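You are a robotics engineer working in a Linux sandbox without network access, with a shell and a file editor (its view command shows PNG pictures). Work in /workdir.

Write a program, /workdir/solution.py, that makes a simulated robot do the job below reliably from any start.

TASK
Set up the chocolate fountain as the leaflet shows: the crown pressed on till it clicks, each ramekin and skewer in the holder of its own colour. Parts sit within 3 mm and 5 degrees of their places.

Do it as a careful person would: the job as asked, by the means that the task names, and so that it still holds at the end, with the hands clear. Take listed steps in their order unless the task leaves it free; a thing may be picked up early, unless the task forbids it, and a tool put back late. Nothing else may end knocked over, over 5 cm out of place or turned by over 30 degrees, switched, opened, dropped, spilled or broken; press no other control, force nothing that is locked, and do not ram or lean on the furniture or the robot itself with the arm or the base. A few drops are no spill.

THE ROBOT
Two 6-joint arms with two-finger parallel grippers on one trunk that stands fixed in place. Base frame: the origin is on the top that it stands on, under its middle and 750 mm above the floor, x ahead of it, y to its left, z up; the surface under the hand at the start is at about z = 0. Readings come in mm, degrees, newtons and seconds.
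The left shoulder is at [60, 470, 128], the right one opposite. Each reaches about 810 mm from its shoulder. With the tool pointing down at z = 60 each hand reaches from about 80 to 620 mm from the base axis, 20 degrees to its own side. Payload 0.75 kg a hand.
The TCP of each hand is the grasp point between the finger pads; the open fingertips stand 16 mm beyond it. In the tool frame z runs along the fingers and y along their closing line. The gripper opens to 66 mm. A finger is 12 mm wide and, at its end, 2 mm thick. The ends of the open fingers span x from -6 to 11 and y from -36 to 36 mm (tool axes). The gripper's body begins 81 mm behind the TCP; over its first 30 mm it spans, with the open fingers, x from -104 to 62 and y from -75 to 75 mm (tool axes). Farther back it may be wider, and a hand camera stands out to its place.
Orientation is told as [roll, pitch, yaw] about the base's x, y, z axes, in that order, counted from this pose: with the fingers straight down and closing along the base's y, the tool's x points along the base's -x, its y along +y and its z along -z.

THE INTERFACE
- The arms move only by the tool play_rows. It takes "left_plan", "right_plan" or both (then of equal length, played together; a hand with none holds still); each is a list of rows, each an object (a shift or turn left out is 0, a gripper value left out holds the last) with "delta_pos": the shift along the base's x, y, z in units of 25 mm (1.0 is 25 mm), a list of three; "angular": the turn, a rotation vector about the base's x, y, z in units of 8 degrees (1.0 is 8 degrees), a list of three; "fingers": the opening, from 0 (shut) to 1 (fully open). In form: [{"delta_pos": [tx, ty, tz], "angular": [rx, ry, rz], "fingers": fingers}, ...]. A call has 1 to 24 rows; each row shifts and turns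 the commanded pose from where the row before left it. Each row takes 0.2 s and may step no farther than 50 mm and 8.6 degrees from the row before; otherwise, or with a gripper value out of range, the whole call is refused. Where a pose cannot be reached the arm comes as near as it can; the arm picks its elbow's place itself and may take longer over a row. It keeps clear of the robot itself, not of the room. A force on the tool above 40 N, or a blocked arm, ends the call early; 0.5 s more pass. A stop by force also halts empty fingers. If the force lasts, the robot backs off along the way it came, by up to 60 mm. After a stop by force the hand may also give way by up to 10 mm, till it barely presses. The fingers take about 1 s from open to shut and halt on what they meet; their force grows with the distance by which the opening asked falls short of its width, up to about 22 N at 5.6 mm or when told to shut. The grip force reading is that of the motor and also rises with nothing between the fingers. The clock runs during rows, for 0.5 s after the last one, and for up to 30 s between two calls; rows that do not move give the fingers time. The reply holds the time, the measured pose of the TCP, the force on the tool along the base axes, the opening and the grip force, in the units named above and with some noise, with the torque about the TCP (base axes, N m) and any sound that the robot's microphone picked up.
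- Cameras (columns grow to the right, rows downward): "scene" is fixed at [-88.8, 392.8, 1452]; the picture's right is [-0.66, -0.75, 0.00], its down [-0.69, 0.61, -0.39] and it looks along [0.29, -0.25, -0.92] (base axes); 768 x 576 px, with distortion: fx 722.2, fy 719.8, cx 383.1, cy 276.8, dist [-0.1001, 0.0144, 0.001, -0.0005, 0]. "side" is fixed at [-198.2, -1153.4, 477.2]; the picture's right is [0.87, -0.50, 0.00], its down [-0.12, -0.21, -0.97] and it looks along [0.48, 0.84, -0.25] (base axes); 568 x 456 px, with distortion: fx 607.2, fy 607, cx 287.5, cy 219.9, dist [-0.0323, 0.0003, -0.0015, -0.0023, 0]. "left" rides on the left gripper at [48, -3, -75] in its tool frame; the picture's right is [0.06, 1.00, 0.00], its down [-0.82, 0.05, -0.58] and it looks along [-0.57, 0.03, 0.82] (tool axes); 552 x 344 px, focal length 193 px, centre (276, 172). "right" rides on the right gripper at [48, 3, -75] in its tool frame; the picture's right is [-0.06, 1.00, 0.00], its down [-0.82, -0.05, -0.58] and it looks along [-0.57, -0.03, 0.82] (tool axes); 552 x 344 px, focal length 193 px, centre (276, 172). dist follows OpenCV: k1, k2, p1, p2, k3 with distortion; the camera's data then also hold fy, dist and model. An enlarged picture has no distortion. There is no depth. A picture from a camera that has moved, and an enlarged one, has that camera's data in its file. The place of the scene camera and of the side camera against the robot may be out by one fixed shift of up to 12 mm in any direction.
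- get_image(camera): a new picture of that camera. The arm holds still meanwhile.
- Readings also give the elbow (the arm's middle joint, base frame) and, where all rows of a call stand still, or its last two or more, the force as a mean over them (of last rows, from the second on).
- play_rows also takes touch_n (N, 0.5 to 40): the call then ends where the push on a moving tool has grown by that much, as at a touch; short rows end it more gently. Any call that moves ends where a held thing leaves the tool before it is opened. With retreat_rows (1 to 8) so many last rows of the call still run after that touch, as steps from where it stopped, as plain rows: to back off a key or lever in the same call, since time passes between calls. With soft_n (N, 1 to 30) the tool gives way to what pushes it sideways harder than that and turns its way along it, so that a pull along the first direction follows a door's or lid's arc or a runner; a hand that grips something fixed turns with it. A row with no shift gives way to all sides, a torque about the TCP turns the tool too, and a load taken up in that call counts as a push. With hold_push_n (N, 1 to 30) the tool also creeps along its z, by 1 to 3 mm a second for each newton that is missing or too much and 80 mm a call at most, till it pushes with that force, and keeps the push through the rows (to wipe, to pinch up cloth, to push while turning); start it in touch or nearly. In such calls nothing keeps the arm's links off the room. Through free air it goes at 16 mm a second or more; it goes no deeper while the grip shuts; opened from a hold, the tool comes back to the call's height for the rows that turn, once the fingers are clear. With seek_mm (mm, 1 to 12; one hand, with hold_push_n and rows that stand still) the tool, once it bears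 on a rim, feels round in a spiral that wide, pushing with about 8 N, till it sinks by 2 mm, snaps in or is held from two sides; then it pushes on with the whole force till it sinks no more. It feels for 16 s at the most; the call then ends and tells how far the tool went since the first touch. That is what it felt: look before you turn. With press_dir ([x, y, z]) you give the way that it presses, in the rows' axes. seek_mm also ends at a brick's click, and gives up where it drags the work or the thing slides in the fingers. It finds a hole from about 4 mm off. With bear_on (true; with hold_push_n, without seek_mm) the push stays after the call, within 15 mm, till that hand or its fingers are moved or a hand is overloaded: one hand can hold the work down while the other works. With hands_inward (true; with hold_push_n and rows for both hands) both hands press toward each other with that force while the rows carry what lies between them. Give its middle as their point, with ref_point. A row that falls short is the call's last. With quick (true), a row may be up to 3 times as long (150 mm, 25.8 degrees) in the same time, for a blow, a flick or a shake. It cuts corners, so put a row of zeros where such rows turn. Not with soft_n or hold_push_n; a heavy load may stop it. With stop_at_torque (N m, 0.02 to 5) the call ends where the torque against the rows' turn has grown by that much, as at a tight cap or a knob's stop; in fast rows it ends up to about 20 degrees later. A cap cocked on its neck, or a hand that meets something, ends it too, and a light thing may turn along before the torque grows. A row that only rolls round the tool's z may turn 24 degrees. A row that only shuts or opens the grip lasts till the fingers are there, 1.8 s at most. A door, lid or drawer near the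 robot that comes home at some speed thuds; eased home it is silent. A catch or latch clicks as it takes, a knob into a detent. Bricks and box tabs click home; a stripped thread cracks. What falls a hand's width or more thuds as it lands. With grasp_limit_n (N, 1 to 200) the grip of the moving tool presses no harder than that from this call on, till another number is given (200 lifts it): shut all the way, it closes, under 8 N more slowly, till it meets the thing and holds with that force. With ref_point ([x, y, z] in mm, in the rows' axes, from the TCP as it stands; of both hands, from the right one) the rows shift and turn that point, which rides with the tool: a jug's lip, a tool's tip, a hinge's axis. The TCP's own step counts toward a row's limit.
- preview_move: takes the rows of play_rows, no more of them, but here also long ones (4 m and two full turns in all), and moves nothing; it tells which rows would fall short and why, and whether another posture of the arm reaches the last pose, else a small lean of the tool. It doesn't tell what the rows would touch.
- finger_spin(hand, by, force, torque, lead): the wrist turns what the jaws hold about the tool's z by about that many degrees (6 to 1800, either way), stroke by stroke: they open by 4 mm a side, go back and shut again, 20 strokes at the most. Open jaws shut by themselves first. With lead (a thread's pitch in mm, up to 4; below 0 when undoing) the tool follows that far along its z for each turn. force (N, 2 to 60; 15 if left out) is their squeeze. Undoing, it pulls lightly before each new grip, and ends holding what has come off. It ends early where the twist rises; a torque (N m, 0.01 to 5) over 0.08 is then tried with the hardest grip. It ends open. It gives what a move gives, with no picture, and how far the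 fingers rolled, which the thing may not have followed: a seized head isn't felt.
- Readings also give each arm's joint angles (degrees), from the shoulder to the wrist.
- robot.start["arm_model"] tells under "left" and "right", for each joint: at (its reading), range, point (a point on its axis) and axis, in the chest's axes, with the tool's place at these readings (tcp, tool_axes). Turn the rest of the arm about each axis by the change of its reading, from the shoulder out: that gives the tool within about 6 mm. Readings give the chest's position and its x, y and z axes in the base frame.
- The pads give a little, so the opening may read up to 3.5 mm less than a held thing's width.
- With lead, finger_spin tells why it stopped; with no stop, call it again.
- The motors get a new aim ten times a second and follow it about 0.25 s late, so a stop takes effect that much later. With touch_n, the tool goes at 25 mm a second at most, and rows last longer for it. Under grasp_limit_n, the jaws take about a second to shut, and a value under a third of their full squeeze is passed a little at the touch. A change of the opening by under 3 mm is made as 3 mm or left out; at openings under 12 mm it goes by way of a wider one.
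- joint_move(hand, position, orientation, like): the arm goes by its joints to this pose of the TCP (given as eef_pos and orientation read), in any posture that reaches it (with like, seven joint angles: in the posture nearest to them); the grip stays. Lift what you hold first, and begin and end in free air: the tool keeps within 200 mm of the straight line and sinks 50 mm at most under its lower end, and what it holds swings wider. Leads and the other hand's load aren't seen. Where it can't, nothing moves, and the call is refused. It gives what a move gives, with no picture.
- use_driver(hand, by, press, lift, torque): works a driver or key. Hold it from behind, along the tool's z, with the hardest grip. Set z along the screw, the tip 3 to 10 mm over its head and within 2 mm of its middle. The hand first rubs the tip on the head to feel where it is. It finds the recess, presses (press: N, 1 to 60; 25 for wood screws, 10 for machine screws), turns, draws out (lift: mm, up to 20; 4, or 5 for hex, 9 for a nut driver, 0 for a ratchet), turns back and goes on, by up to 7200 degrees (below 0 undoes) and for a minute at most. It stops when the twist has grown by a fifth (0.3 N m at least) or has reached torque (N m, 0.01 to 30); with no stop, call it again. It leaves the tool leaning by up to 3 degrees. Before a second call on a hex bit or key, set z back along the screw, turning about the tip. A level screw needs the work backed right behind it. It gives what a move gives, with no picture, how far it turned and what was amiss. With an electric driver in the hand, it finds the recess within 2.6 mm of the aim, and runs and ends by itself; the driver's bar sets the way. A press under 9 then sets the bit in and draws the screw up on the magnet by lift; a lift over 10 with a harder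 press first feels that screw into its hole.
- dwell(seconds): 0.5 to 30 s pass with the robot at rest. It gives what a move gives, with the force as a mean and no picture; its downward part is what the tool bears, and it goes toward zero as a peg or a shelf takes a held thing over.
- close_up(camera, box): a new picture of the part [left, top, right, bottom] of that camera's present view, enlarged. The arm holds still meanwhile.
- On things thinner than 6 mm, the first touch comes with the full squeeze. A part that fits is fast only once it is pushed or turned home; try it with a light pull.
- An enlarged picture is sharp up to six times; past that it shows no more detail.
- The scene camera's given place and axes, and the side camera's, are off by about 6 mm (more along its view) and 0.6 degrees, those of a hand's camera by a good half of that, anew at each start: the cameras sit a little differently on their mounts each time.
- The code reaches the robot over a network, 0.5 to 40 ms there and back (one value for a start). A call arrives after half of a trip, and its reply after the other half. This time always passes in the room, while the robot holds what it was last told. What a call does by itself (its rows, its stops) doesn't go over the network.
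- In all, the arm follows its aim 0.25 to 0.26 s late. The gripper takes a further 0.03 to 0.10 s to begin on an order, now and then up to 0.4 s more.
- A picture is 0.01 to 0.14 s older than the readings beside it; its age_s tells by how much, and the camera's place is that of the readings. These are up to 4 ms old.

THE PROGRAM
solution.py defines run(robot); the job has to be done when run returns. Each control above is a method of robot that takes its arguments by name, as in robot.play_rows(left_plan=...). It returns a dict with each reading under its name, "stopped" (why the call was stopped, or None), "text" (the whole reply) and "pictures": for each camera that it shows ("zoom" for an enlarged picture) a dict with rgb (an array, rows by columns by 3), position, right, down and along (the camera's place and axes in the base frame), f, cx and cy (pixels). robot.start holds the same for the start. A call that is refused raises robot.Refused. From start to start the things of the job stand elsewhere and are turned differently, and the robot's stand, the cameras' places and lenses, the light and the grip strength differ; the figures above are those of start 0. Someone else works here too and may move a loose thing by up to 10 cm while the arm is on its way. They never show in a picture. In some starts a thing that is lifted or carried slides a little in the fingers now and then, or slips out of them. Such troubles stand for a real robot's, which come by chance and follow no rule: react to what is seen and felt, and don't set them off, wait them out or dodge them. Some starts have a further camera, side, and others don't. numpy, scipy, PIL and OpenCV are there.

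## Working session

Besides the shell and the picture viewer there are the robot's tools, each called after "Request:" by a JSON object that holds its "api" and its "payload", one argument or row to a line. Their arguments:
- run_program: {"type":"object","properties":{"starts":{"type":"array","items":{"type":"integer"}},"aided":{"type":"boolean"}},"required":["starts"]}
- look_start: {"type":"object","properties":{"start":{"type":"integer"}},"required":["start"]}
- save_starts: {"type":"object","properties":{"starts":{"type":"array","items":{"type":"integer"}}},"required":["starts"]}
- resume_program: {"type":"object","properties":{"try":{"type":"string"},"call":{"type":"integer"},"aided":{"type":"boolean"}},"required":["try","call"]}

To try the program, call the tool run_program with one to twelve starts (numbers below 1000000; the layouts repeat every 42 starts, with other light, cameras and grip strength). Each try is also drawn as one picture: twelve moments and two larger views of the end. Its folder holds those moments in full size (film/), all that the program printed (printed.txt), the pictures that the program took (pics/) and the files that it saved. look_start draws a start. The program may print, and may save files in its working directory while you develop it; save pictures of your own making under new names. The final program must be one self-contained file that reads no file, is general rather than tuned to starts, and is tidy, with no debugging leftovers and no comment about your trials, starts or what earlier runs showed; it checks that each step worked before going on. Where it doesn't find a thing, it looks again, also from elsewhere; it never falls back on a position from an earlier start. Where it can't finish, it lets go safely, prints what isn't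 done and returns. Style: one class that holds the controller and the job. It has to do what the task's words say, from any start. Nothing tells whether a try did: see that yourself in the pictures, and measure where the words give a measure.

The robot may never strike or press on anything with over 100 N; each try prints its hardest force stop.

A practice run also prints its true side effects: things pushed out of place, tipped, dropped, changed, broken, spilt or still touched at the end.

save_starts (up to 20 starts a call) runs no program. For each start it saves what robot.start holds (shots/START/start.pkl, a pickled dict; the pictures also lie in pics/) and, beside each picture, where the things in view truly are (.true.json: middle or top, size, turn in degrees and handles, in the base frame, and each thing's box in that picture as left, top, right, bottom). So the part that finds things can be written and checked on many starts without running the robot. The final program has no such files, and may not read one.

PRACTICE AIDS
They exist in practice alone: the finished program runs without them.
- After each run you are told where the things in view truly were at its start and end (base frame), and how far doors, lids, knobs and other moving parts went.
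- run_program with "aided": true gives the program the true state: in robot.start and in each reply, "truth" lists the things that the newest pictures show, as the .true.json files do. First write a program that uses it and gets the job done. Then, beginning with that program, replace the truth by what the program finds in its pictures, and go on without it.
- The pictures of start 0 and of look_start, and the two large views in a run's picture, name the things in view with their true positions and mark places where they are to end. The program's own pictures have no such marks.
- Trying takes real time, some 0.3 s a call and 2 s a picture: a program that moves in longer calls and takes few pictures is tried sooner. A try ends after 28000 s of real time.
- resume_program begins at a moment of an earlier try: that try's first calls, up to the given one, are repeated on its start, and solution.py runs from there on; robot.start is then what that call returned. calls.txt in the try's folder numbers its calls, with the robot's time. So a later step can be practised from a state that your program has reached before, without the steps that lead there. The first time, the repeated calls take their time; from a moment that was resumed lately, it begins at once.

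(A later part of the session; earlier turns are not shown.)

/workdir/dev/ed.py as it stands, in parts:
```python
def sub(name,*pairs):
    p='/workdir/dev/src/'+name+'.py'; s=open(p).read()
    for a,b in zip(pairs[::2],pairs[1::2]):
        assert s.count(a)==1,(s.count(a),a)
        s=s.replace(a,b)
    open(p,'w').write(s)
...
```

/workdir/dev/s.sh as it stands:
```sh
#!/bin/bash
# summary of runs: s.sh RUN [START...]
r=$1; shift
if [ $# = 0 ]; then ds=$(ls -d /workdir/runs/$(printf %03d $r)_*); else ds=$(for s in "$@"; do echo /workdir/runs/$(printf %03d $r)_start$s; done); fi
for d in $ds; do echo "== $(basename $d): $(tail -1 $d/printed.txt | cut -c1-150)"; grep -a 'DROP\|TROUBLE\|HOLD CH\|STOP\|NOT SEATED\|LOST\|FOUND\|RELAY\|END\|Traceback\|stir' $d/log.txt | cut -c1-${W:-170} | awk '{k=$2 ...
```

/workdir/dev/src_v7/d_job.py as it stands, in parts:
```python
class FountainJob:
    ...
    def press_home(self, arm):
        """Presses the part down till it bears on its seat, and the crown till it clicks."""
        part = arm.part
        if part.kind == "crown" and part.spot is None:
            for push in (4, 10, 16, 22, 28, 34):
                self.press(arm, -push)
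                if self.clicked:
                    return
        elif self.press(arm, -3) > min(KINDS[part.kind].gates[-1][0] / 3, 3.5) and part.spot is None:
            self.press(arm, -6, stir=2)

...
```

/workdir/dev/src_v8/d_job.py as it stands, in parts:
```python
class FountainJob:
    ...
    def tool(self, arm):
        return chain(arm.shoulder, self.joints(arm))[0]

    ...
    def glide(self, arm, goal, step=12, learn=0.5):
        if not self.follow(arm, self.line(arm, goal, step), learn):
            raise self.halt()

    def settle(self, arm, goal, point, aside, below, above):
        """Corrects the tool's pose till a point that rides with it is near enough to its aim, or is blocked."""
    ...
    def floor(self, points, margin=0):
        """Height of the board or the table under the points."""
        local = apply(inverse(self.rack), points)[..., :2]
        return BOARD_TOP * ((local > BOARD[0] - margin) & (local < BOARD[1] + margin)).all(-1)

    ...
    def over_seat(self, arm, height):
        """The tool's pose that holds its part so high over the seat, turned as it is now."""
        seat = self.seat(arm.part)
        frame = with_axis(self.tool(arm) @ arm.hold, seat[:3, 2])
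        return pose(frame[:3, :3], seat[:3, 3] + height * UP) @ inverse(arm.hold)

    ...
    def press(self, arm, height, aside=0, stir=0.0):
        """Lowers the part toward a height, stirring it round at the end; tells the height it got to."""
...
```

```bash
cd /workdir/dev; sed -n 985,1429p src/d_job.py
```

```text
    # ------------------------------------------------------------ taking

    def aim_at(self, arm, part, plan, tool):
        """Looks at the part from just off the tool's pose; gives the pose that grips it and how far aside to come."""
        planned, grasped, aside = middle(part.kind, part.frame), apply(part.frame, 105 * UP), np.zeros(3)
        self.approach(arm, tool, self.way_out(tool, part.frame, part.kind))
        if not self.look_at(arm.side, part, 3, 3, least=LIKELY):
            part.refuted.append(planned)
            self.lose(part)
            raise RuntimeError("the " + part.kind + " is not where it was")
        if self.held():
            error = apply(part.frame, 105 * UP) - grasped
            arm.shoulder, part.frame = arm.shoulder - error, shifted(part.frame, -error)
        else:
            near = [other for other in self.parts if other is not part and not other.placed
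                    and other.frame is not None and norm(middle(other.kind, other.frame) - planned) < 230]
            self.review(near)
            if any(other.frame is None for other in near):
                raise RuntimeError("something has been moved")
            if part.kind == "skewer" and part.frame[2, 2] > 0.99:
                # The fingers are to stand it upright in its socket, where it would wedge if it leant.
                across = np.cross(UP, np.cross(tool[:3, 1], UP))
                lean = across * (across @ part.frame[:3, 2])
                part.frame, aside = with_axis(part.frame, part.frame[:3, 2] - lean), 85 * lean
        self.least_gap = min(self.least_gap, 0)
        cost, tool = self.best_stance(arm, part, plan.grip, plan.hold, part.frame, plan.lift, near=tool)
        if cost == np.inf:
            raise RuntimeError("no room for the fingers at the " + part.kind)
        return tool, aside

    def close_in(self, arm, part, plan):
        """Goes to the part and grips it."""
        tool = self.stance = plan.tool
        arm.opening = self.wide_enough(part)
        for _ in range(3):
            tool, aside = self.aim_at(arm, part, plan, tool)
            out = self.way_out(tool, part.frame, part.kind)
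            if norm(shifted(tool, out)[:3, 3] - self.tool(arm)[:3, 3]) < 12:
                break
        self.glide(arm, shifted(tool, 0.6 * out + aside))
        self.glide(arm, shifted(tool, 0.1 * out + aside), step=8)
        self.settle(arm, tool, PADS, 1.2, 0.8, 1.3)
        if norm(apply(self.tool(arm), PADS) - apply(tool, PADS)) > 5:
            raise RuntimeError("the fingers don't get round the " + part.kind)
        width = self.set_fingers(arm, 0)
        if not plan.grip.width - 6 < width < plan.grip.width + 4:
            raise RuntimeError("the grip on the " + part.kind + " failed")
        arm.part, arm.grip, arm.hold, arm.opening = part, plan.grip, inverse(self.tool(arm)) @ part.frame, width
        arm.sighted, self.least_gap = False, GAPS[0]

    def lift(self, arm, height):
        """Raises the part; lets it go again if it drags its rack up with it or slides in the fingers."""
        part, start, hold = arm.part, self.tool(arm), arm.hold
        if part.kind == "skewer":
            self.glide(arm, shifted(start, 18 * UP), step=6)
            if self.tool(arm)[2, 3] < start[2, 3] + 14 - part.tries / 2:
                self.glide(arm, shifted(start, -2 * UP), step=6)
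                self.release(arm)
                raise RuntimeError("the skewer sticks")
        self.glide(arm, shifted(start, height * UP), step=8)
        self.look_in_hand(arm)
        slide = (middle(part.kind, start @ hold) - middle(part.kind, start @ arm.hold))[2]
        if slide > 3 and part.kind not in ("auger", "tower", "skewer") and part.tries < 6:
            self.glide(arm, shifted(start, (slide + 4) * UP), step=6)
            self.glide(arm, shifted(start, (slide - 1) * UP), step=3, learn=0)
            self.release(arm)
            raise RuntimeError("the " + part.kind + " slid in the fingers")

    def fetch(self, part):
        """Picks the part up in the way that gets it to its place, directly or by a detour; gives the arm."""
        for self.least_gap in GAPS:
            plan = self.plan(part, self.seat(part), KINDS[part.kind].rise)
            if plan.cost > (4 if part.kind == "skewer" else 10):
                detour = self.plan_passing(part) if part.kind == "skewer" else self.plan_relay(part, plan.cost - 3)
                plan = detour if detour.cost < plan.cost else plan
            if plan.cost < np.inf:
                break
        else:
            self.lose(part)
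            raise RuntimeError("no grip suits the " + part.kind)
        self.close_in(plan.arm, part, plan)
        part.last_seen, part.refuted, part.trust = None, [], 1
        part.backdrop = Record(view=self.last_glance, place=part.frame)
        self.lift(plan.arm, plan.lift)
        part.spot = getattr(plan, "spot", None)
        return plan.arm

    def meeting(self):
        """Where a skewer is passed from hand to hand: between the mast and the fountain."""
        return pose(position=(max(self.base.frame[0, 3] - 150, 160), 0, 150))

    def hand_over(self, giver):
        """Passes a skewer to the other hand, which takes whichever end of the handle is free."""
        part, taker = giver.part, self.other(giver)
        cost, tool = self.best_stance(giver, part, giver.grip, giver.hold, self.meeting(), 0)
        if cost == np.inf:
            raise RuntimeError("the skewer can't be held out")
        self.approach(giver, tool, 0)
        self.look_in_hand(giver)
        for self.least_gap in (GAPS[0], 1, -1):
            if giver.grip is BY_THE_NECK:
                plan = self.plan(part, self.seat(part), KINDS[part.kind].rise, [taker])
            else:
                plan = self.plan(part, part.frame, 0, [taker], BY_THE_NECK)
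            if plan.cost < np.inf:
                break
        else:
            raise RuntimeError("the other hand can't take the skewer")
        self.close_in(taker, part, plan)
        giver.part, giver.opening = None, 30
        self.set_fingers(giver, giver.opening)
        away = self.tool(giver)
        self.glide(giver, shifted(away, -60 * away[:3, 2]), step=15)
        self.park(giver)
        self.look_in_hand(taker)
        return taker

    # ------------------------------------------------------------ placing

    def align(self, arm, part, view, point):
        """Corrects the arm's model so that near a point it agrees with what the part goes on."""
        if part.kind in ON_THE_TOWER:
            group = [other for other in self.parts if other.placed and other.kind in ("tower",) + ON_THE_TOWER]
        else:
            group = [self.base] + [other for other in self.parts if other.placed and other.kind in ORDER[:2]]
        fit = locate(view, bodies(group), point, doubt_of(self.base.frame, 1.8, 0.4, 0.5), self.others(group))
        if fit.score < FOUND or len(fit.edges.points) < 20:
            return False
        arm.shoulder, view.frame = arm.shoulder - fit.motion[:3], shifted(view.frame, -fit.motion[:3])
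        part.frame = shifted(part.frame, -fit.motion[:3])
        return True

    def seat_view(self, arm, part):
        """A view of the part and the surroundings of its seat."""
        around = circle(30, -25, 8) if part.kind in ON_THE_TOWER else circle(90, 0, 8)
        return self.take_view(arm.side, np.r_[outline(part), apply(self.seat(part), around)], 15)

    def look_at_seat(self, arm, height):
        """Measures the part in the hand and what it goes on in one view.  False if the latter doesn't show."""
        part = arm.part
        part.frame = self.tool(arm) @ arm.hold
        view = self.seat_view(arm, part)
        self.look_in_hand(arm, view)
        return self.align(arm, part, view, apply(self.seat(part), height * UP))

    def over_seat(self, arm, height):
        """The tool's pose that holds its part so high over the seat, turned as it is now."""
        seat = self.seat(arm.part)
        frame = with_axis(self.tool(arm) @ arm.hold, seat[:3, 2])
        return pose(frame[:3, :3], seat[:3, 3] + height * UP) @ inverse(arm.hold)

    def height(self, arm):
        """How high the held part is over its seat."""
        return apply(self.tool(arm), arm.hold[:3, 3])[2] - self.seat(arm.part)[2, 3]

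    def press(self, arm, height, aside=0, stir=0.0):
        """Lowers the part toward a height, stirring it round at the end; tells the height it got to."""
        goal = shifted(self.over_seat(arm, height), aside)
        path = self.line(arm, goal, 4)
        if stir:
            turns = [polar(stir * min(1, k / 3, (18 - k) / 3), 45 * k) for k in range(1, 19)]
            path += list(solve(arm.shoulder, shifted(goal, np.array(turns)), path[-1]))
        self.follow(arm, path, learn=0)
        self.check_grip(arm)
        return self.height(arm)

    def descend(self, arm, height):
        """Lowers the part in stages, so that it can't be forced if it jams."""
        while self.height(arm) > height + 6:
            aim = max(height, self.height(arm) - 24)
            if self.press(arm, aim) > aim + 6 and self.press(arm, aim, stir=2) > aim + 6:
                raise RuntimeError("the " + arm.part.kind + " jams")

    def pass_gate(self, arm, height, level, aside):
        """Lines the part up over a narrow place and lowers it in; backs off and tries again if it sticks."""
        nudges = (NUDGES - (KINDS[arm.part.kind].near, 0, 0)) @ turn(2, self.joints(arm)[0]).T
        for attempt, nudge in enumerate(nudges):
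            self.descend(arm, height + 6)
            if self.height(arm) < height + 1.5:
                self.glide(arm, self.over_seat(arm, height + 6), step=6)
            if aside < 2:
                self.look_at_seat(arm, height + level)
            self.settle(arm, shifted(self.over_seat(arm, height + 4), nudge), apply(arm.hold, level * UP),
                        aside, 2.5, 5)
            if (aside >= 2 or self.press(arm, height - 8, nudge) < height - 3.5
                    or self.press(arm, height - 9, nudge, 2.5 + attempt / 3) < height - (2 if attempt > 1 else 3.5)):
                return
        raise RuntimeError("the " + arm.part.kind + " doesn't go in")

    def press_home(self, arm):
        """Presses the part down till it bears on its seat, and the crown till it clicks."""
        part, home, aside = arm.part, arm.part.spot is None, 0
        if part.kind == "skewer" and home:
            # Set down along one wall of its holder, it stays nearly upright.
            aside = 3 * (-1) ** part.tries * self.tool(arm)[:3, 1]
            self.press(arm, 3, aside)
        if part.kind == "crown" and home:
            for push in (4, 10, 16, 22, 28, 34):
                self.press(arm, -push)
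                if self.clicked:
                    return
        elif self.press(arm, -3, aside) > min(KINDS[part.kind].gates[-1][0] / 3, 3.5) and home:
            self.press(arm, -6, stir=2)

    def place(self, arm):
        """Brings the held part over its seat, lowers it home and lets it go."""
        part = arm.part
        details, home = KINDS[part.kind], part.spot is None
        rise, gates = (details.rise, details.gates) if home else (details.lift, ())
        cost, tool = self.best_stance(arm, part, arm.grip, arm.hold, self.seat(part), rise)
        if cost == np.inf:
            raise RuntimeError("the " + part.kind + " can't be placed as it is held")
        self.stance, arm.sighted = tool, False
        self.approach(arm, tool, rise * UP)
        if part.kind == "skewer" and home:
            self.sight_tip(arm)
        if not home:
            self.look_in_hand(arm)
        elif not self.look_at_seat(arm, gates[0][0]):
            self.review_base()
        if norm(self.over_seat(arm, rise)[:2, 3] - self.tool(arm)[:2, 3]) > 35:
            raise RuntimeError("the " + part.kind + " is not over its place")
        self.glide(arm, self.over_seat(arm, gates[0][0] + 14 if gates else rise - 8))
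        for gate in gates:
            self.pass_gate(arm, *gate)
        self.set_down(arm)

    def set_down(self, arm):
        """Lowers the part the last of the way, lets it go and looks how it stands."""
        part, home = arm.part, arm.part.spot is None
        self.descend(arm, 4)
        if part.kind == "skewer" and home and part.tries < 7:
            self.check_entered(arm)
        self.press_home(arm)
        self.release(arm)
        view = self.seat_view(arm, part)
        if home:
            self.align(arm, part, view, part.frame[:3, 3])
        if part.kind == "skewer" and home:
            self.measure_lean(view, part)
            found = self.fit_part(view, part, self.seat(part), 1.5, 1.5).score > FOUND + 0.1
        else:
            found = self.look_at(arm.side, part, 1.5, 2, view)
        part.spot = None
        if not found:
            self.lose(part)
        self.check_seated(part)

    def straighten(self, part):
        """Takes hold of a skewer that leans too far in its holder, and sets it down anew."""
        plan = self.plan(part, self.seat(part), 0)
        if plan.cost == np.inf:
            raise RuntimeError("no grip suits the skewer")
        arm = plan.arm
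        self.close_in(arm, part, plan)
        view = self.seat_view(arm, part)
        if self.align(arm, part, view, part.frame[:3, 3]) and self.measure_lean(view, part):
            arm.hold = inverse(self.tool(arm)) @ part.frame
        self.glide(arm, self.over_seat(arm, 5), step=3)
        self.set_down(arm)

    def release(self, arm):
        """Opens the fingers and draws the hand away."""
        self.ease(arm)
        part, tool = arm.part, self.tool(arm)
        part.frame = tool @ arm.hold
        arm.part, arm.opening = None, self.wide_enough(part)
        self.set_fingers(arm, arm.opening)
        self.glide(arm, shifted(tool, self.way_out(tool, part.frame, part.kind)), step=8)

    def overhang(self, part, frame):
        """How far a skewer's top is off its holder's axis."""
        return norm(apply(inverse(self.seat(part)) @ frame, 128 * UP)[:2])

    def measure_lean(self, view, part):
        """Finds how a skewer leans in its holder.  False if that doesn't show; it is then taken to be upright."""
        seat = self.seat(part)
        fit = locate(view, [(SHAPES[part.kind], seat)], apply(seat, 15 * UP), doubt_of(seat, 0.1, 2.5),
                     self.others([part]))
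        shows = fit.score > FOUND and self.overhang(part, fit.move @ seat) < 2 * OVERHANG
        part.frame = fit.move @ seat if shows else seat
        return shows

    def is_in_seat(self, part):
        off = inverse(self.seat(part)) @ part.frame
        slack = 1.8 if part.kind in ("auger", "skewer") else 1
        return max(norm(off[:2, 3]) / 3.5, abs(off[2, 3]) / 3, angle_between(off[:3, 2], UP) / DEG / 4.5) < slack

    def check_seated(self, part):
        """Counts the part as placed if it was last seen in its seat, the crown clicked and a skewer upright enough."""
        if part.frame is not None:
            part.placed = (self.is_in_seat(part) and (part.kind != "crown" or self.clicked or part.tries > 3)
                           and (part.kind != "skewer" or self.overhang(part, part.frame) < OVERHANG + part.tries / 8))
            if part.placed:
                part.frame = pose(with_axis(part.frame, UP)[:3, :3], self.seat(part)[:3, 3])
        return part.placed

    # ------------------------------------------------------------ recovering

    def back_off(self, arm):
        """Takes the hand clear of the work, with its part if that is still between the fingers."""
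        part = arm.part
        # Only the tower can slide on to a narrower step of its own and still be held.
        if part and self.set_fingers(arm, 0) < (27 if part.kind == "tower" else arm.opening - 4):
            part.frame, part.spot, arm.part = self.tool(arm) @ arm.hold, None, None
            self.lose(part)
        if arm.part:
            part.frame, arm.opening = self.tool(arm) @ arm.hold, self.reading[arm.side + "_opening"]
            if self.clearance(arm, self.joints(arm), arm.opening, (part, arm.hold)) < 20:
                self.glide(arm, shifted(self.tool(arm), self.lift_for(part, arm.grip) * UP), step=8, learn=0)
        elif not arm.parked:
            self.set_fingers(arm, arm.opening)
            tool = self.tool(arm)
            if self.clearance(arm, self.joints(arm), arm.opening) < 15:
                self.glide(arm, shifted(tool, 15 * UP - 35 * tool[:3, 2]), step=8, learn=0)

    def set_aside(self, arm):
        """Puts the held part down in a free spot or, failing that, on whatever lies below."""
        part = arm.part
        for spot in self.spare_poses(part):
            if self.best_stance(arm, part, arm.grip, arm.hold, spot, KINDS[part.kind].lift)[0] < np.inf:
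                part.spot = spot
                self.attempt(self.place, arm)
                break
        if arm.part:
            for _ in range(30):
                goal = shifted(self.tool(arm), -15 * UP)
                if not self.follow(arm, self.line(arm, goal, 5), learn=0) or self.tool(arm)[2, 3] > goal[2, 3] + 7:
                    break
            self.release(arm)
            self.lose(part)
        part.spot = None

    def recover(self, part):
        """Gets back to a known state after a step went wrong."""
        if self.stance is not None:
            self.failed_stances.append(self.stance)
        self.least_gap = GAPS[0]
        for arm in sorted(self.arms.values(), key=lambda arm: arm.part is not None):
            self.attempt(self.back_off, arm)
            if arm.part is None and self.other(arm).part:
                self.attempt(self.park, arm)
        for arm in self.arms.values():
            if arm.part is None:
                self.park(arm)
            elif part.tries % 2 == 0 and arm.grip is KINDS["skewer"]:
                arm.grip = BY_THE_END
            elif self.stance is None and part.tries > 1 or part.tries % (6 if part.kind == "skewer" else 2) == 0:
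                self.set_aside(arm)
                self.park(arm)
        if not self.held():
            self.review_all()
            if part.tries % 3 == 0 and part.trust < CERTAIN + 0.05:
                # A thing that can't be got at may have been mistaken for the part.
                self.lose(part)
                part.refuted += [middle(part.kind, part.last_seen)] if part.last_seen is not None else []

    def review_all(self):
        self.review_base()
        loose = [part for part in self.parts if part.frame is not None and not part.placed]
        for side in (-1, 1):
            self.review([part for part in loose if part.frame is not None
                         and side * (part.frame[1, 3] - self.base.frame[1, 3]) > 0])
        self.review([part for part in self.parts if part.placed])
        self.review_skewers()

    def attempt(self, step, *arguments):
        """Runs a step and tells whether it got through."""
        try:
            step(*arguments)
        except self.troubles as trouble:
            self.last_trouble = str(trouble)
            return False
        return True

    # ------------------------------------------------------------ the whole job

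    def get_ready(self):
        self.park_both()
        self.fixtures, self.parts, self.sightings = [], [], []
        self.base = self.rack = None
        self.base = Record(kind="base", frame=self.find_base())
        self.fixtures.append(self.base)
        self.calibrate()
        self.register_scene()
        self.survey()

    def install(self, part):
        """Brings a part to its place, or a stage nearer to it."""
        arm, self.stance = next((arm for arm in self.arms.values() if arm.part is part), None), None
        if arm is None:
            self.glance()
            for lost in self.parts:
                if lost is not part and lost.frame is None and lost.tries < 2:
                    lost.tries += not self.attempt(self.find_again, lost)
            if part.frame is None:
                self.find_again(part)
            self.park_both()
            if self.check_seated(part):
                return
            if part.kind == "skewer" and self.is_in_seat(part):
                self.straighten(part)
                return
            arm = self.fetch(part)
        else:
            self.look_in_hand(arm)
        while arm.grip is not KINDS[part.kind]:
            arm = self.hand_over(arm)
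        self.place(arm)

    def finish(self):
        for arm in self.arms.values():
            if arm.part:
                self.attempt(self.set_aside, arm)
            self.park(arm)
        self.review_all()

    def run(self):
        if not any(self.attempt(self.get_ready) for _ in range(3)):
            print("Not done: nothing was set up, because", self.last_trouble)
            return
        for _ in range(5):
            while todo := [part for part in self.parts if not part.placed]:
                part = min((part for part in todo if part.kind == todo[0].kind),
                           key=lambda part: (not among(part, self.held()), part.tries // 2))
                part.tries += 1
                if part.tries > 14:
                    break
                if not self.attempt(self.install, part):
                    self.attempt(self.recover, part)
            self.attempt(self.finish)
            if todo or all(part.placed for part in self.parts):
                break
        left = [part.kind for part in self.parts if not part.placed]
        if left:
            print("Not in place:", ", ".join(left), "-", self.last_trouble)
        elif not self.clicked:
            print("All parts are in place, but the crown was not heard to click.")
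        else:
            print("The fountain is set up.")


def run(robot):
    FountainJob(robot).run()
```

```bash
cd /workdir/dev; cat src/c_kinds.py; cat exp_lean.py
```

```text
# ---------------------------------------------------------------- the job

def kind(width, low, depth, lean, lift, rests=(), seat=None, gates=(), leans=range(-90, 91, 5), high=None, near=1):
    """How a kind of part is held, found and fitted.

    width: across the place where it is gripped; low: height on it of the fingers' lowest corner;
    depth: how far the fingertips reach past its axis; lean: the tool's best angle to that axis;
    lift: how far it is raised to come free; rests: tilts in which it may lie about;
    seat: height of its foot over the base's;
    gates: for each narrow place on the way down, the height over the seat at which it is met,
    the height on the part that meets it, and how nearly it has to be hit;
    leans: the angles that will do; high: what low is for a part that is taken upside down;
    near: how far it is aimed toward the shoulder, since the wrist drives it outward once it catches on a rim.
    """
    return Record(width=width, low=low, depth=depth, lean=lean, lift=lift, rests=rests, seat=seat, gates=gates,
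                  rise=gates[0][0] + 22 if gates else 0, leans=leans, high=high, near=near)


ANY_LEAN = range(-150, 151, 5)
KINDS = {
    "ramekin": kind(54, 16, 13, 15, 30, (0, 22, 45, 69, 90), 12, [(6, 0, 1.0)], ANY_LEAN, 33),
    "basin": kind(58, 6, 7, 10, 30, (0, 8), 66, [(18, 0, 0.8), (6, 0, 0.9)]),
    "auger": kind(9, 126, 10, 20, 35, (0, 90), 70, [(14, 0, 0.8)]),
    "tower": kind(42, 59, 13, 45, 30, (0, 87), 70, [(142, 0, 2.0), (124, 0, 0.9), (12, 0, 0.9)]),
    "large tier": kind(49.2, 20.3, 5, 20, 30, (0, 12), 109.2, [(87, 16, 2.5), (52, 16, 1.5), (27, 16, 0.6)]),
    "medium tier": kind(43.2, 17.3, 5, 20, 30, (0, 13), 140, [(59, 13, 2.5), (47, 13, 1.5), (24, 13, 0.6)]),
    "small tier": kind(37.2, 15.3, 5, 20, 30, (0, 15), 167, [(34, 11, 2.5), (22, 11, 0.6)], near=0),
    "crown": kind(50.6, 10, 9, 20, 30, (0, 25, 46, 68, 88), 191, [(21, 0, 2.5), (9, 0, 0.6)], ANY_LEAN, 24.5),
    "skewer": kind(12, 105, 13, 17, 44, (0, 88), 12, [(30, 0, 1.2)], range(5, 31, 5)),
}
# Grips by which a skewer is passed from hand to hand.
BY_THE_NECK = kind(12, 82, 9, 85, 44, leans=(-90, -85, -80, -75, 75, 80, 85, 90))
BY_THE_END = kind(12, 110, 9, 60, 44)
ORDER = tuple(KINDS)
ON_THE_TOWER = ORDER[4:8]
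# Holders on the base: their places, and points on them that show their colour even where flat tops glare.
HOLDERS = {"ramekin": (RINGS, circle(24, 16.9, 60)),
           "skewer": (TUBES, np.r_[circle(6.6, 42.1, 40), circle(4.2, 40.9, 40)])}
BOARD_TOP = 12.0
# Corners of the board and the table, from the middle of the skewers' rack; x of the table's edge behind the mast.
BOARD = (np.array([-277.0, -143.0]), np.array([33.0, 702.0]))
TABLE = (np.array([-520.0, -320.0]), np.array([130.0, 870.0]))
NEAR_EDGE = -45
WORKSPACE = [np.array([x, y, BOARD_TOP]) for x in (20, 260, 500) for y in (-440, -200, 40, 280, 500)]
CELL = 127
# Room that the hand leaves to other things: as a rule, and where a part can't be got at otherwise.
GAPS = (2.5, -1, -4)
# Aims for the tries at a narrow place, in mm away from the shoulder and across.
NUDGES = np.array([(0, 0, 0), (-1, 0, 0), (1.5, 0, 0), (-0.5, 1.5, 0), (-0.5, -1.5, 0), (-2, 0, 0)])
# How far a skewer's top may stand off its holder's axis; at 6.6 mm its middle is 3 mm off.
OVERHANG = 5.5
# Shares of a shape's edges that a fit must find: where it is expected, where it is sought, to end a search.
FOUND, LIKELY, CERTAIN = 0.42, 0.5, 0.7
# Views of the base for calibrating: bearing, lean and roll of the tool, aim past its middle, least distance.
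LOOKOUTS = [(0, 5, 0, 0, 300), (-35, 20, 0, 0, 300), (-20, 30, 70, 0, 300), (0, 40, 110, 0, 280),
            (0, 25, 30, 0, 280), (15, -10, 0, 0, 280), (40, 20, 0, 0, 300), (20, 30, -70, 0, 300),
            (0, 40, -110, 0, 280), (0, 25, 0, 110, 220), (20, 15, 0, 70, 180), (0, 5, 0, 60, 180)]


def among(thing, things):
    return any(thing is other for other in things)


def missing(parts):
    """One of each kind of the parts whose place isn't known."""
    return {part.kind: part for part in parts if part.frame is None}


def bodies(things):
    return [(SHAPES[thing.kind], thing.frame) for thing in things]


def middle(name, frame):
    return apply(frame, SHAPES[name][0].middle)


def outline(part):
    return apply(part.frame, surface_points(part.kind))


def seen_end_on(fit):
    """Whether the fitted part points at the camera.  Any round thing can pass for a long part that does."""
    sight = middle(fit.kind, fit.frame) - fit.view.frame[:3, 3]
    return abs(sight @ fit.frame[:3, 2]) > 0.99 * norm(sight)


def telling(fits):
    """The fits that say something about their part, best first."""
    return sorted((fit for fit in fits if fit.kind not in ("auger", "skewer") or not seen_end_on(fit)),
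                  key=lambda fit: -fit.evidence)


def colour_of(fit):
    """The colour of a fitted skewer's handle, or of a ramekin's wall where it mirrors neither lamp nor table."""
    if fit.kind == "skewer":
        points = apply(fit.frame, np.r_[circle(5.6, 126.8, 16), circle(3, 128.1, 16), circle(6.1, 105, 16)])
    elif abs(fit.frame[2, 2]) > 0.6:
        points = apply(fit.frame, circle(24.6, 30 if fit.frame[2, 2] > 0 else 10, 60))
    else:
        points = apply(fit.frame, circle(27.1, 28, 60))
        points = points[np.argsort(points[:, 2])[40:]]
    return colour_at(fit.view, points, [(SHAPES[fit.kind], fit.frame)])


import harness, job as J, numpy as np, itertools
from harness import log, wrap
from job import UP,DEG,apply,shifted,twist,inverse
def measure(s,arm,part,label=None):
    v=s.seat_view(arm,part); F=s.seat(part); group=[s.base]+[o for o in s.parts if o.placed and o.kind in J.ORDER[:2]]
    f=harness.oldloc(v,J.bodies(group),F[:3,3],J.doubt_of(F,1.5,.4,.5),s.others(group)); F2=f.move@F
    g=harness.oldloc(v,[(J.SHAPES['skewer'],F2)],J.apply(F2,15*J.UP),J.doubt_of(F2,(.2,.2,.5),2.5),s.others([part]))
    T=s.tool(arm); R=np.array([np.cross(T[:3,1],J.UP),T[:3,1]]); G=g.move@F2
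    if label: harness.shot(v,[(J.SHAPES['skewer'],G),(J.SHAPES['base'],F2)],[],label)
    return (R@(J.apply(G,110*J.UP)-J.apply(F2,110*J.UP))).round(1), inverse(f.move)@G
oldph=J.FountainJob.press_home; old=J.FountainJob.release; TRIALS=[]
J.FountainJob.press_home=lambda s,arm: None if arm.part.kind=='skewer' and arm.part.spot is None else oldph(s,arm)
J.OVERHANG=9
def release(s,arm):
    part=arm.part
    if part.kind!='skewer' or part.spot is not None: return old(s,arm)
    home=s.over_seat(arm,0)
    for n in range(4):
        tilt,shift,z=TRIALS[0]; TRIALS.append(TRIALS.pop(0))
        if n:
            y=home[:3,1]; G=J.with_axis(s.seat(part),G[:3,2]-y*(y@G[:3,2]))
            s.settle(arm,G@inverse(s.seat(part))@home,J.PADS,.8,1,1)
            arm.opening=s.set_fingers(arm,0); arm.part=part; arm.hold=inverse(s.tool(arm))@G
            s.glide(arm,s.over_seat(arm,5),step=3)
        upright,seat=s.over_seat(arm,0),s.seat(part); side=np.cross(upright[:3,1],UP)
        leaning=twist(np.r_[shift*side,tilt*DEG*np.cross(UP,side)],seat[:3,3])@upright
        s.settle(arm,shifted(leaning,4*UP),arm.hold[:3,3],.4,1.5,1.5)
        s.glide(arm,shifted(leaning,z*UP),step=3,learn=0); s.ease(arm)
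        h=harness.handle(s,arm,part); part.frame=s.tool(arm)@arm.hold
        T=s.tool(arm); t=(np.array([side,T[:3,1]])@(part.frame-seat)[:3,3]).round(1)
        arm.part,arm.opening=None,26; s.set_fingers(arm,26)
        b,G=measure(s,arm,part,'open')
        log('  TRIAL',arm.side,n,(tilt,shift,z),'read',h,'tip',t,'open',b,'top %.1f'%(1.18*J.norm(b)))
    tool=s.tool(arm); s.glide(arm,J.shifted(tool,s.way_out(tool,part.frame,part.kind)),step=8)
J.FountainJob.release=release
```

```bash
cat > /tmp/e1.py <<'EOF'
import sys; sys.path.insert(0,'/workdir/dev')
from ed import *
sub('d_job',
'''        """Presses the part down till it bears on its seat, and the crown till it clicks."""
        part, home, aside = arm.part, arm.part.spot is None, 0
        if part.kind == "skewer" and home:
            # Set down along one wall of its holder, it stays nearly upright.
            aside = 3 * (-1) ** part.tries * self.tool(arm)[:3, 1]
            self.press(arm, 3, aside)
        if part.kind == "crown" and home:
''',
'''        """Lowers the part on to its seat, and presses the crown till it clicks."""
        part, home = arm.part, arm.part.spot is None
        if part.kind == "skewer" and home:
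            # Pressed on its point it would be left leaning, so it is only brought upright down to the floor.
            self.settle(arm, self.over_seat(arm, 4), arm.hold[:3, 3], 0.4, 1.5, 1.5)
            self.glide(arm, self.over_seat(arm, 1.5), step=3, learn=0)
        elif part.kind == "crown" and home:
''',
'''self.press(arm, -3, aside) > min''', '''self.press(arm, -3) > min''',
'''OVERHANG + part.tries / 8''', '''OVERHANG + part.tries / 10''',
'''        for _ in range(5):
            while todo''', '''        for _ in range(8):
            while todo''')
sub('c_kinds', 'OVERHANG = 5.5', 'OVERHANG = 5.7')
EOF
cd /workdir/dev && python /tmp/e1.py && ./mk.sh && cp wrapper.py ../solution.py && sed -n 795,842p src/d_job.py; cat drops_off.txt; cat /tmp/lean.py
```

```text
    @staticmethod
    def lose(part):
        if part.frame is not None:
            part.last_seen, part.frame, part.placed = part.frame, None, False

    def review(self, parts):
        """Checks with the scene camera that parts in plain sight are where they should be."""
        def is_missing(fit):
            return len(fit.edges.points) >= 30 and fit.score < FOUND

        parts = [part for part in parts if part.frame is not None and not among(part, self.held())]
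        if parts:
            view = self.take_view("scene", np.concatenate([outline(part) for part in parts]), 15)
            for part in parts:
                shift = 1.2 if part.placed and part.kind != "skewer" else 2.5
                if (is_missing(self.fit_part(view, part, part.frame, shift, shift))
                        and is_missing(self.look_closer("scene", part, part.frame, shift, shift))):
                    self.lose(part)

    def review_base(self):
        """Follows the base, and what stands on it, if the scene camera shows that it has moved."""
        placed, frame = [part for part in self.parts if part.placed], self.base.frame
        view = self.take_view("scene", frame[:3, 3], 170)
        fit = locate(view, bodies([self.base]), frame[:3, 3], doubt_of(frame, (3, 3, 0.1), 0.02, 1.5),
                     self.others([self.base]))
        move = fit.move
        if fit.score < FOUND - 0.1 and len(fit.edges.points) > 100:
            found = self.find_base()
            move = pose(turn(2, math.atan2(found[1, 0], found[0, 0])), (*found[:2, 3], BOARD_TOP)) @ inverse(frame)
        if norm(apply(move @ frame, circle(120, 0, 4)) - apply(frame, circle(120, 0, 4))).max() > 1.5:
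            for thing in [self.base] + placed:
                thing.frame = move @ thing.frame

    def review_skewers(self):
        """Checks with the scene camera that no skewer has since tipped across its holder."""
        skewers, frame = [part for part in self.parts if part.placed and part.kind == "skewer"], self.base.frame
        if skewers:
            view = self.take_view("scene", np.concatenate([outline(part) for part in skewers]), 40)
            fit = locate(view, bodies([self.base]), frame[:3, 3], doubt_of(frame, (1, 1, 0.3), 0.03, 0.5),
                         self.others([self.base]))
            view.frame = inverse(fit.move) @ view.frame
            for part in skewers if fit.score > FOUND else ():
                self.measure_lean(view, part)
                self.check_seated(part)

    # ------------------------------------------------------------ choosing grips

{14:{'skewer':0,'*':.8},17:{'skewer':0,'*':.8},21:{'skewer':.7},22:{'skewer':.7}}
import sys; sys.path.insert(0,'/workdir/dev')
import glob,pickle,numpy as np, job as J, rec
from job import *
np.set_printoptions(precision=1,suppress=True,linewidth=200)
R=[]
for run in map(int,sys.argv[1:]):
  for d in sorted(glob.glob('/workdir/runs/%03d_start*'%run)):
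    start=int(d.split('start')[1])
    if 'set up.' not in open(d+'/printed.txt').read(): continue
    s,C=rec.calls(run,start); S=rec.state(run,start,sorted(glob.glob(d+'/state_????.pkl'))[-1][-8:-4])
    n=max(i for i,c in enumerate(C) if c[0]=='close_up' and c[1]['camera']=='scene' and c[1]['box'][2]-c[1]['box'][0]>140)
    p=rec.picture(C,n+1); view=make_view(p,S.scene_fix@camera_pose(p)); B=S.base.frame
    sk=[(SHAPES['skewer'],B@pose(position=t+12*UP)) for t in TUBES]
    stack=[(SHAPES[k],B@pose(position=KINDS[k].seat*UP)) for k in ORDER[1:8]]
    f=locate(view,[(SHAPES['base'],B)],B[:3,3],doubt_of(B,(1,1,.3),.03,.5),stack+sk); B=f.move@B
    row=[]
    for t in TUBES:
        F=B@pose(position=t+12*UP)
        g=locate(view,[(SHAPES['skewer'],F)],apply(F,15*UP),doubt_of(F,(.1,.1,.1),2.5),stack+[(SHAPES['base'],B)])
        off=(inverse(F)@g.move@F); m=apply(off,64*UP)[:2]
        row.append(norm(m) if g.score>.5 else np.nan); R.append((*m,g.score))
    print(run,start,'%.2f'%f.score,np.array(row),flush=True)
R=np.array(R); R=R[R[:,2]>.5]; r=norm(R[:,:2]); print(len(R),np.percentile(r,[5,25,50,75,90,95,100]).round(2).tolist(),(r>3).mean())
import cv2
im=np.full((500,500,3),255,np.uint8); cv2.circle(im,(250,250),180,(0,0,255)); cv2.circle(im,(250,250),120,(200,200,200))
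for x,y,_ in R: cv2.circle(im,(int(250+60*x),int(250-60*y)),3,(0,0,0),-1)
cv2.imwrite('/workdir/dev/m.png',im)
```

Request:
{"api": "run_program", "payload": {
  "starts": [166,167,168,169]
}}

```text
start 166: the program ran to its end; ended at 999 s after 766 calls; force stops 0; side effects: none; picture: runs/053_start166/film.png
truly, at the start (base frame, mm): fountain base middle [314.0, 85.0, 54.0], turned 179.0 degrees; fountain basin middle [404.0, 319.0, 32.0], turned -90.0 degrees; auger middle [445.0, 454.0, 95.0], turned -90.0 degrees; fountain tower middle [329.0, -98.0, 77.0], turned 1.0 degrees; large tier middle [277.0, 505.0, 26.0], turned 78.0 degrees; medium tier middle [211.0, 319.0, 25.0], turned -8.0 degrees; small tier middle [357.0, -206.0, 24.0], turned -90.0 degrees; strawberry ramekin middle [241.0, -116.0, 34.0], turned 55.0 degrees; sponge ramekin middle [245.0, -213.0, 34.0], turned -103.0 degrees; marshmallow ramekin middle [264.0, -289.0, 34.0], turned -90.0 degrees; dipping skewer middle [451.0, -133.0, 88.0], turned -90.0 degrees; dipping skewer middle [448.0, -292.0, 88.0], turned -90.0 degrees; dipping skewer middle [449.0, -214.0, 88.0], turned -90.0 degrees; dipping skewer middle [452.0, -98.0, 88.0], turned -90.0 degrees; dipping skewer middle [452.0, -251.0, 88.0], turned -90.0 degrees; dipping skewer middle [451.0, -176.0, 88.0], turned -90.0 degrees
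truly, at the end (base frame, mm): fountain base middle [315.0, 84.0, 54.0], turned 179.0 degrees; fountain basin middle [316.0, 84.0, 98.0], turned -131.0 degrees; auger middle [315.0, 84.0, 153.0], turned -144.0 degrees; fountain tower middle [316.0, 83.0, 147.0], turned -2.0 degrees; large tier middle [317.0, 83.0, 136.0], turned -2.0 degrees; medium tier middle [316.0, 84.0, 165.0], turned -18.0 degrees; small tier middle [317.0, 83.0, 191.0], turned -32.0 degrees; strawberry ramekin middle [389.0, 158.0, 46.0], turned 45.0 degrees; sponge ramekin middle [317.0, 189.0, 46.0], turned -142.0 degrees; marshmallow ramekin middle [243.0, 160.0, 46.0], turned 159.0 degrees; dipping skewer middle [433.0, 76.0, 88.0], turned 37.0 degrees; dipping skewer middle [421.0, 34.0, 88.0], turned -71.0 degrees; dipping skewer middle [395.0, -2.0, 88.0], turned -122.0 degrees; dipping skewer middle [230.0, -3.0, 88.0], turned -62.0 degrees; dipping skewer middle [203.0, 34.0, 88.0], turned -28.0 degrees; dipping skewer middle [197.0, 77.0, 88.0], turned -52.0 degrees
The fountain is set up.

start 167: the program ran to its end; ended at 1492 s after 1165 calls; force stops 0; side effects: none; picture: runs/053_start167/film.png
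truly, at the start (base frame, mm): fountain base middle [397.0, 21.0, 54.0], turned -90.0 degrees; fountain basin middle [456.0, 258.0, 32.0], turned -90.0 degrees; auger middle [497.0, 393.0, 95.0], turned -90.0 degrees; fountain tower middle [410.0, -179.0, 77.0], turned -90.0 degrees; large tier middle [292.0, 359.0, 27.0], turned -77.0 degrees; medium tier middle [305.0, 233.0, 25.0], turned -90.0 degrees; small tier middle [366.0, -301.0, 24.0], turned -144.0 degrees; strawberry ramekin middle [247.0, -202.0, 34.0], turned 174.0 degrees; sponge ramekin middle [331.0, -173.0, 34.0], turned 94.0 degrees; marshmallow ramekin middle [246.0, -356.0, 34.0], turned 22.0 degrees; dipping skewer middle [505.0, -193.0, 88.0], turned -90.0 degrees; dipping skewer middle [502.0, -352.0, 88.0], turned -90.0 degrees; dipping skewer middle [502.0, -274.0, 88.0], turned -90.0 degrees; dipping skewer middle [505.0, -158.0, 88.0], turned -90.0 degrees; dipping skewer middle [506.0, -311.0, 88.0], turned -90.0 degrees; dipping skewer middle [505.0, -236.0, 88.0], turned -90.0 degrees
truly, at the end (base frame, mm): fountain base middle [397.0, 21.0, 54.0], turned -90.0 degrees; fountain basin middle [398.0, 20.0, 98.0], turned -109.0 degrees; auger middle [397.0, 20.0, 153.0], turned -127.0 degrees; fountain tower middle [399.0, 19.0, 147.0], turned 30.0 degrees; large tier middle [399.0, 19.0, 136.0], turned -86.0 degrees; medium tier middle [399.0, 19.0, 165.0], turned -120.0 degrees; small tier middle [399.0, 19.0, 191.0], turned -144.0 degrees; strawberry ramekin middle [321.0, 93.0, 46.0], turned 115.0 degrees; sponge ramekin middle [292.0, 20.0, 46.0], turned 94.0 degrees; marshmallow ramekin middle [321.0, -52.0, 46.0], turned 52.0 degrees; dipping skewer middle [408.0,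 142.0, 88.0], turned 7.0 degrees; dipping skewer middle [446.0, 132.0, 88.0], turned 26.0 degrees; dipping skewer middle [486.0, 106.0, 88.0], turned 44.0 degrees; dipping skewer middle [482.0, -64.0, 88.0], turned -134.0 degrees; dipping skewer middle [446.0, -88.0, 88.0], turned -86.0 degrees; dipping skewer middle [406.0, -97.0, 88.0], turned -68.0 degrees
The fountain is set up.

start 168: the program ran to its end; ended at 1321 s after 1040 calls; force stops 0; side effects: none; picture: runs/053_start168/film.png
truly, at the start (base frame, mm): fountain base middle [397.0, 71.0, 54.0], turned -90.0 degrees; fountain basin middle [456.0, 308.0, 32.0], turned -90.0 degrees; auger middle [497.0, 443.0, 95.0], turned -90.0 degrees; fountain tower middle [410.0, -129.0, 77.0], turned -90.0 degrees; large tier middle [332.0, 472.0, 27.0], turned 159.0 degrees; medium tier middle [295.0, 308.0, 25.0], turned -147.0 degrees; small tier middle [410.0, -217.0, 24.0], turned -90.0 degrees; strawberry ramekin middle [318.0, -124.0, 34.0], turned -90.0 degrees; sponge ramekin middle [226.0, -287.0, 28.0], turned 33.0 degrees; marshmallow ramekin middle [318.0, -300.0, 34.0], turned -90.0 degrees; dipping skewer middle [505.0, -143.0, 88.0], turned -90.0 degrees; dipping skewer middle [502.0, -302.0, 88.0], turned -90.0 degrees; dipping skewer middle [502.0, -224.0, 88.0], turned -90.0 degrees; dipping skewer middle [505.0, -108.0, 88.0], turned -90.0 degrees; dipping skewer middle [506.0, -262.0, 88.0], turned -90.0 degrees; dipping skewer middle [505.0, -186.0, 88.0], turned -90.0 degrees
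truly, at the end (base frame, mm): fountain base middle [397.0, 71.0, 54.0], turned -90.0 degrees; fountain basin middle [398.0, 70.0, 98.0], turned -121.0 degrees; auger middle [397.0, 71.0, 153.0], turned -134.0 degrees; fountain tower middle [398.0, 71.0, 147.0], turned -89.0 degrees; large tier middle [399.0, 71.0, 136.0], turned 109.0 degrees; medium tier middle [399.0, 70.0, 165.0], turned -159.0 degrees; small tier middle [398.0, 70.0, 191.0], turned 26.0 degrees; strawberry ramekin middle [321.0, 143.0, 46.0], turned -89.0 degrees; sponge ramekin middle [292.0, 71.0, 46.0], turned -39.0 degrees; marshmallow ramekin middle [321.0, -3.0, 46.0], turned -61.0 degrees; dipping skewer middle [404.0, 193.0, 88.0], turned 32.0 degrees; dipping skewer middle [447.0, 177.0, 88.0], turned 26.0 degrees; dipping skewer middle [485.0, 154.0, 88.0], turned 44.0 degrees; dipping skewer middle [481.0, -11.0, 88.0], turned -123.0 degrees; dipping skewer middle [450.0, -37.0, 88.0], turned -71.0 degrees; dipping skewer middle [405.0, -46.0, 88.0], turned -69.0 degrees
The fountain is set up.

start 169: the program ran to its end; ended at 988 s after 770 calls; force stops 0; side effects: none; picture: runs/053_start169/film.png
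truly, at the start (base frame, mm): fountain base middle [347.0, 71.0, 54.0], turned -90.0 degrees; fountain basin middle [406.0, 308.0, 32.0], turned -90.0 degrees; auger middle [447.0, 443.0, 95.0], turned -90.0 degrees; fountain tower middle [316.0, -127.0, 77.0], turned 89.0 degrees; large tier middle [305.0, 482.0, 27.0], turned -173.0 degrees; medium tier middle [240.0, 334.0, 25.0], turned 140.0 degrees; small tier middle [345.0, -217.0, 24.0], turned 1.0 degrees; strawberry ramekin middle [177.0, -259.0, 28.0], turned -11.0 degrees; sponge ramekin middle [177.0, -352.0, 28.0], turned -164.0 degrees; marshmallow ramekin middle [268.0, -300.0, 34.0], turned -90.0 degrees; dipping skewer middle [455.0, -143.0, 88.0], turned -90.0 degrees; dipping skewer middle [452.0, -302.0, 88.0], turned -90.0 degrees; dipping skewer middle [452.0, -224.0, 88.0], turned -90.0 degrees; dipping skewer middle [455.0, -108.0, 88.0], turned -90.0 degrees; dipping skewer middle [456.0, -261.0, 88.0], turned -90.0 degrees; dipping skewer middle [455.0, -186.0, 88.0], turned -90.0 degrees
truly, at the end (base frame, mm): fountain base middle [347.0, 71.0, 54.0], turned -90.0 degrees; fountain basin middle [346.0, 70.0, 98.0], turned -116.0 degrees; auger middle [347.0, 71.0, 153.0], turned -142.0 degrees; fountain tower middle [346.0, 70.0, 147.0], turned 112.0 degrees; large tier middle [347.0, 69.0, 136.0], turned 130.0 degrees; medium tier middle [347.0, 69.0, 165.0], turned 132.0 degrees; small tier middle [347.0, 69.0, 191.0], turned 52.0 degrees; strawberry ramekin middle [271.0, 144.0, 46.0], turned -140.0 degrees; sponge ramekin middle [241.0, 70.0, 46.0], turned -41.0 degrees; marshmallow ramekin middle [271.0, -3.0, 46.0], turned -60.0 degrees; dipping skewer middle [354.0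, 192.0, 88.0], turned 7.0 degrees; dipping skewer middle [395.0, 180.0, 88.0], turned 30.0 degrees; dipping skewer middle [435.0, 153.0, 88.0], turned 42.0 degrees; dipping skewer middle [435.0, -11.0, 88.0], turned -123.0 degrees; dipping skewer middle [396.0, -37.0, 88.0], turned -69.0 degrees; dipping skewer middle [353.0, -50.0, 88.0], turned -58.0 degrees
The fountain is set up.
```

```bash
cd /workdir/dev; ls ../runs/053_start167 | head -30; ./s.sh 53 | grep -v ' stir \|LOST' | head -80; python /tmp/lean.py 53
```

```text
calls.pkl
calls.txt
film
film.png
fits
log.txt
pics
printed.txt
solution.py
state_0072.pkl
state_0094.pkl
state_0120.pkl
state_0149.pkl
state_0178.pkl
state_0203.pkl
state_0242.pkl
state_0274.pkl
state_0308.pkl
state_0336.pkl
state_0366.pkl
state_0403.pkl
state_0427.pkl
state_0480.pkl
state_0498.pkl
state_0534.pkl
state_0560.pkl
state_0612.pkl
state_0656.pkl
state_0711.pkl
state_0735.pkl
== 053_start166: The fountain is set up.
 506 NOT SEATED skewer [ 0.7 -0.4  0. ] t3.1
 609 NOT SEATED skewer [-1.   0.3  0. ] t4.0
 676 NOT SEATED skewer [-0.9  0.1  0. ] t3.3
 676 NOT SEATED skewer [-0.9  0.2  0. ] t3.3
 696 NOT SEATED skewer [0.4 0.7 0. ] t3.2
 699 NOT SEATED skewer [-0.9  0.1  0. ] t3.3
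 718 NOT SEATED skewer [0.4 0.7 0. ] t3.2
 740 NOT SEATED skewer [-0.8  0.2  0. ] t3.3
 766 END 1033s cpu 77s mem 556MB
== 053_start167: The fountain is set up.
 403 NOT SEATED skewer [ 0.8 -0.2  0. ] t3.1
 480 NOT SEATED skewer [ 0.4 -0.7  0. ] t3.2
 498 NOT SEATED skewer [-0.3 -0.7  0. ] t3.1
 534 NOT SEATED skewer [-0.8 -0.3  0. ] t3.3
 711 NOT SEATED skewer [ 0.6 -0.6  0. ] t3.1
 735 NOT SEATED skewer [ 0.8 -0.6  0. ] t3.9
 738 NOT SEATED skewer [-0.3 -0.7  0. ] t3.1
 762 NOT SEATED skewer [ 0.8 -0.6  0. ] t3.9
 782 NOT SEATED skewer [-0.  -0.9  0. ] t3.4
 802 NOT SEATED skewer [-0.3 -0.9  0. ] t3.7
 823 NOT SEATED skewer [ 0. -1.  0.] t3.9
 850 NOT SEATED skewer [ 0.9 -0.2  0. ] t3.7
 850 NOT SEATED skewer [ 1.1 -0.3  0. ] t4.2
 850 NOT SEATED skewer [0.8 0.1 0. ] t3.1
 876 NOT SEATED skewer [ 0.9 -0.2  0. ] t3.7
 899 NOT SEATED skewer [ 1.1 -0.3  0. ] t4.2
 914 NOT SEATED skewer [ 0.4 -0.8  0. ] t3.4
 935 NOT SEATED skewer [ 0.8 -0.4  0. ] t3.5
 963 NOT SEATED skewer [ 0.9 -0.5  0. ] t3.8
 985 NOT SEATED skewer [ 0.8 -0.5  0. ] t3.5
1002 NOT SEATED skewer [-0.2 -0.9  0. ] t3.9
1028 NOT SEATED skewer [0.7 0.5 0. ] t3.2
1028 NOT SEATED skewer [ 0.6 -0.8  0. ] t3.7
1028 NOT SEATED skewer [-0. -1.  0.] t3.8
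== 053_start168: The fountain is set up.
  91 STOP stopped in row 5 (left hand): the held thing left the tool; the commanded pose is now the measured one
  91 TROUBLE RuntimeError('the arm was stopped: stopped in row 5 (left hand): the held thing left the tool; the commanded pose is now the measured one') < install fetch l
 103 FOUND ramekin [ 312.4 -123.1   11.8] t0.1 0
 436 NOT SEATED skewer [0.6 0.6 0. ] t3.3
 459 NOT SEATED skewer [ 0.3 -1.   0. ] t3.8
 631 NOT SEATED skewer [ 0.5 -0.7  0. ] t3.3
 654 NOT SEATED skewer [-0.3 -0.8  0. ] t3.4
 688 NOT SEATED skewer [ 0.3 -1.   0. ] t3.8
 709 NOT SEATED skewer [-0.1 -0.8  0. ] t3.3
 730 NOT SEATED skewer [-0.3 -0.8  0. ] t3.4
 747 NOT SEATED skewer [-0.2 -0.8  0. ] t3.1
 753 NOT SEATED skewer [0.4 0.7 0. ] t3.0
 753 NOT SEATED skewer [-0.7 -0.5  0. ] t3.3
 772 NOT SEATED skewer [0.8 0.2 0. ] t3.0
 778 NOT SEATED skewer [0.4 0.7 0. ] t3.1
 798 NOT SEATED skewer [ 0.8 -0.2  0. ] t3.1
 798 NOT SEATED skewer [0.2 0.8 0. ] t3.0
 817 NOT SEATED skewer [0.8 0.5 0. ] t3.7
 843 NOT SEATED skewer [0.9 0.4 0. ] t3.9
 869 NOT SEATED skewer [0.7 0.4 0. ] t3.2
 895 NOT SEATED skewer [0.9 0.3 0. ] t3.7
 920 NOT SEATED skewer [ 0.9 -0.3  0. ] t3.5
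 920 NOT SEATED skewer [-0.2 -0.8  0. ] t3.3
 920 NOT SEATED skewer [0.9 0.1 0. ] t3.4
== 053_start169: The fountain is set up.
 464 NOT SEATED skewer [ 0.7 -0.5  0. ] t3.4
 484 NOT SEATED skewer [-0.  -0.9  0. ] t3.5
 621 NOT SEATED skewer [0.5 0.7 0. ] t3.2
 709 NOT SEATED skewer [-0.  -0.9  0. ] t3.5
 725 NOT SEATED skewer [-0.8  0.2  0. ] t3.3
 748 NOT SEATED skewer [-0.4  0.6  0. ] t3.0
 770 END 1031s cpu 82s mem 601MB
53 166 0.62 [2.2 3.8 2.1 1.8 6.7 1.6]
53 167 0.61 [2.8 2.4 2.2 2.4 2.3 2.1]
53 168 0.57 [2.4 2.1 0.9 1.3 2.2 2.6]
53 169 0.64 [1.9 2.3 2.2 1.4 1.4 2.1]
24 [1.27, 1.86, 2.16, 2.35, 2.72, 3.65, 6.71] 0.08333333333333333
```

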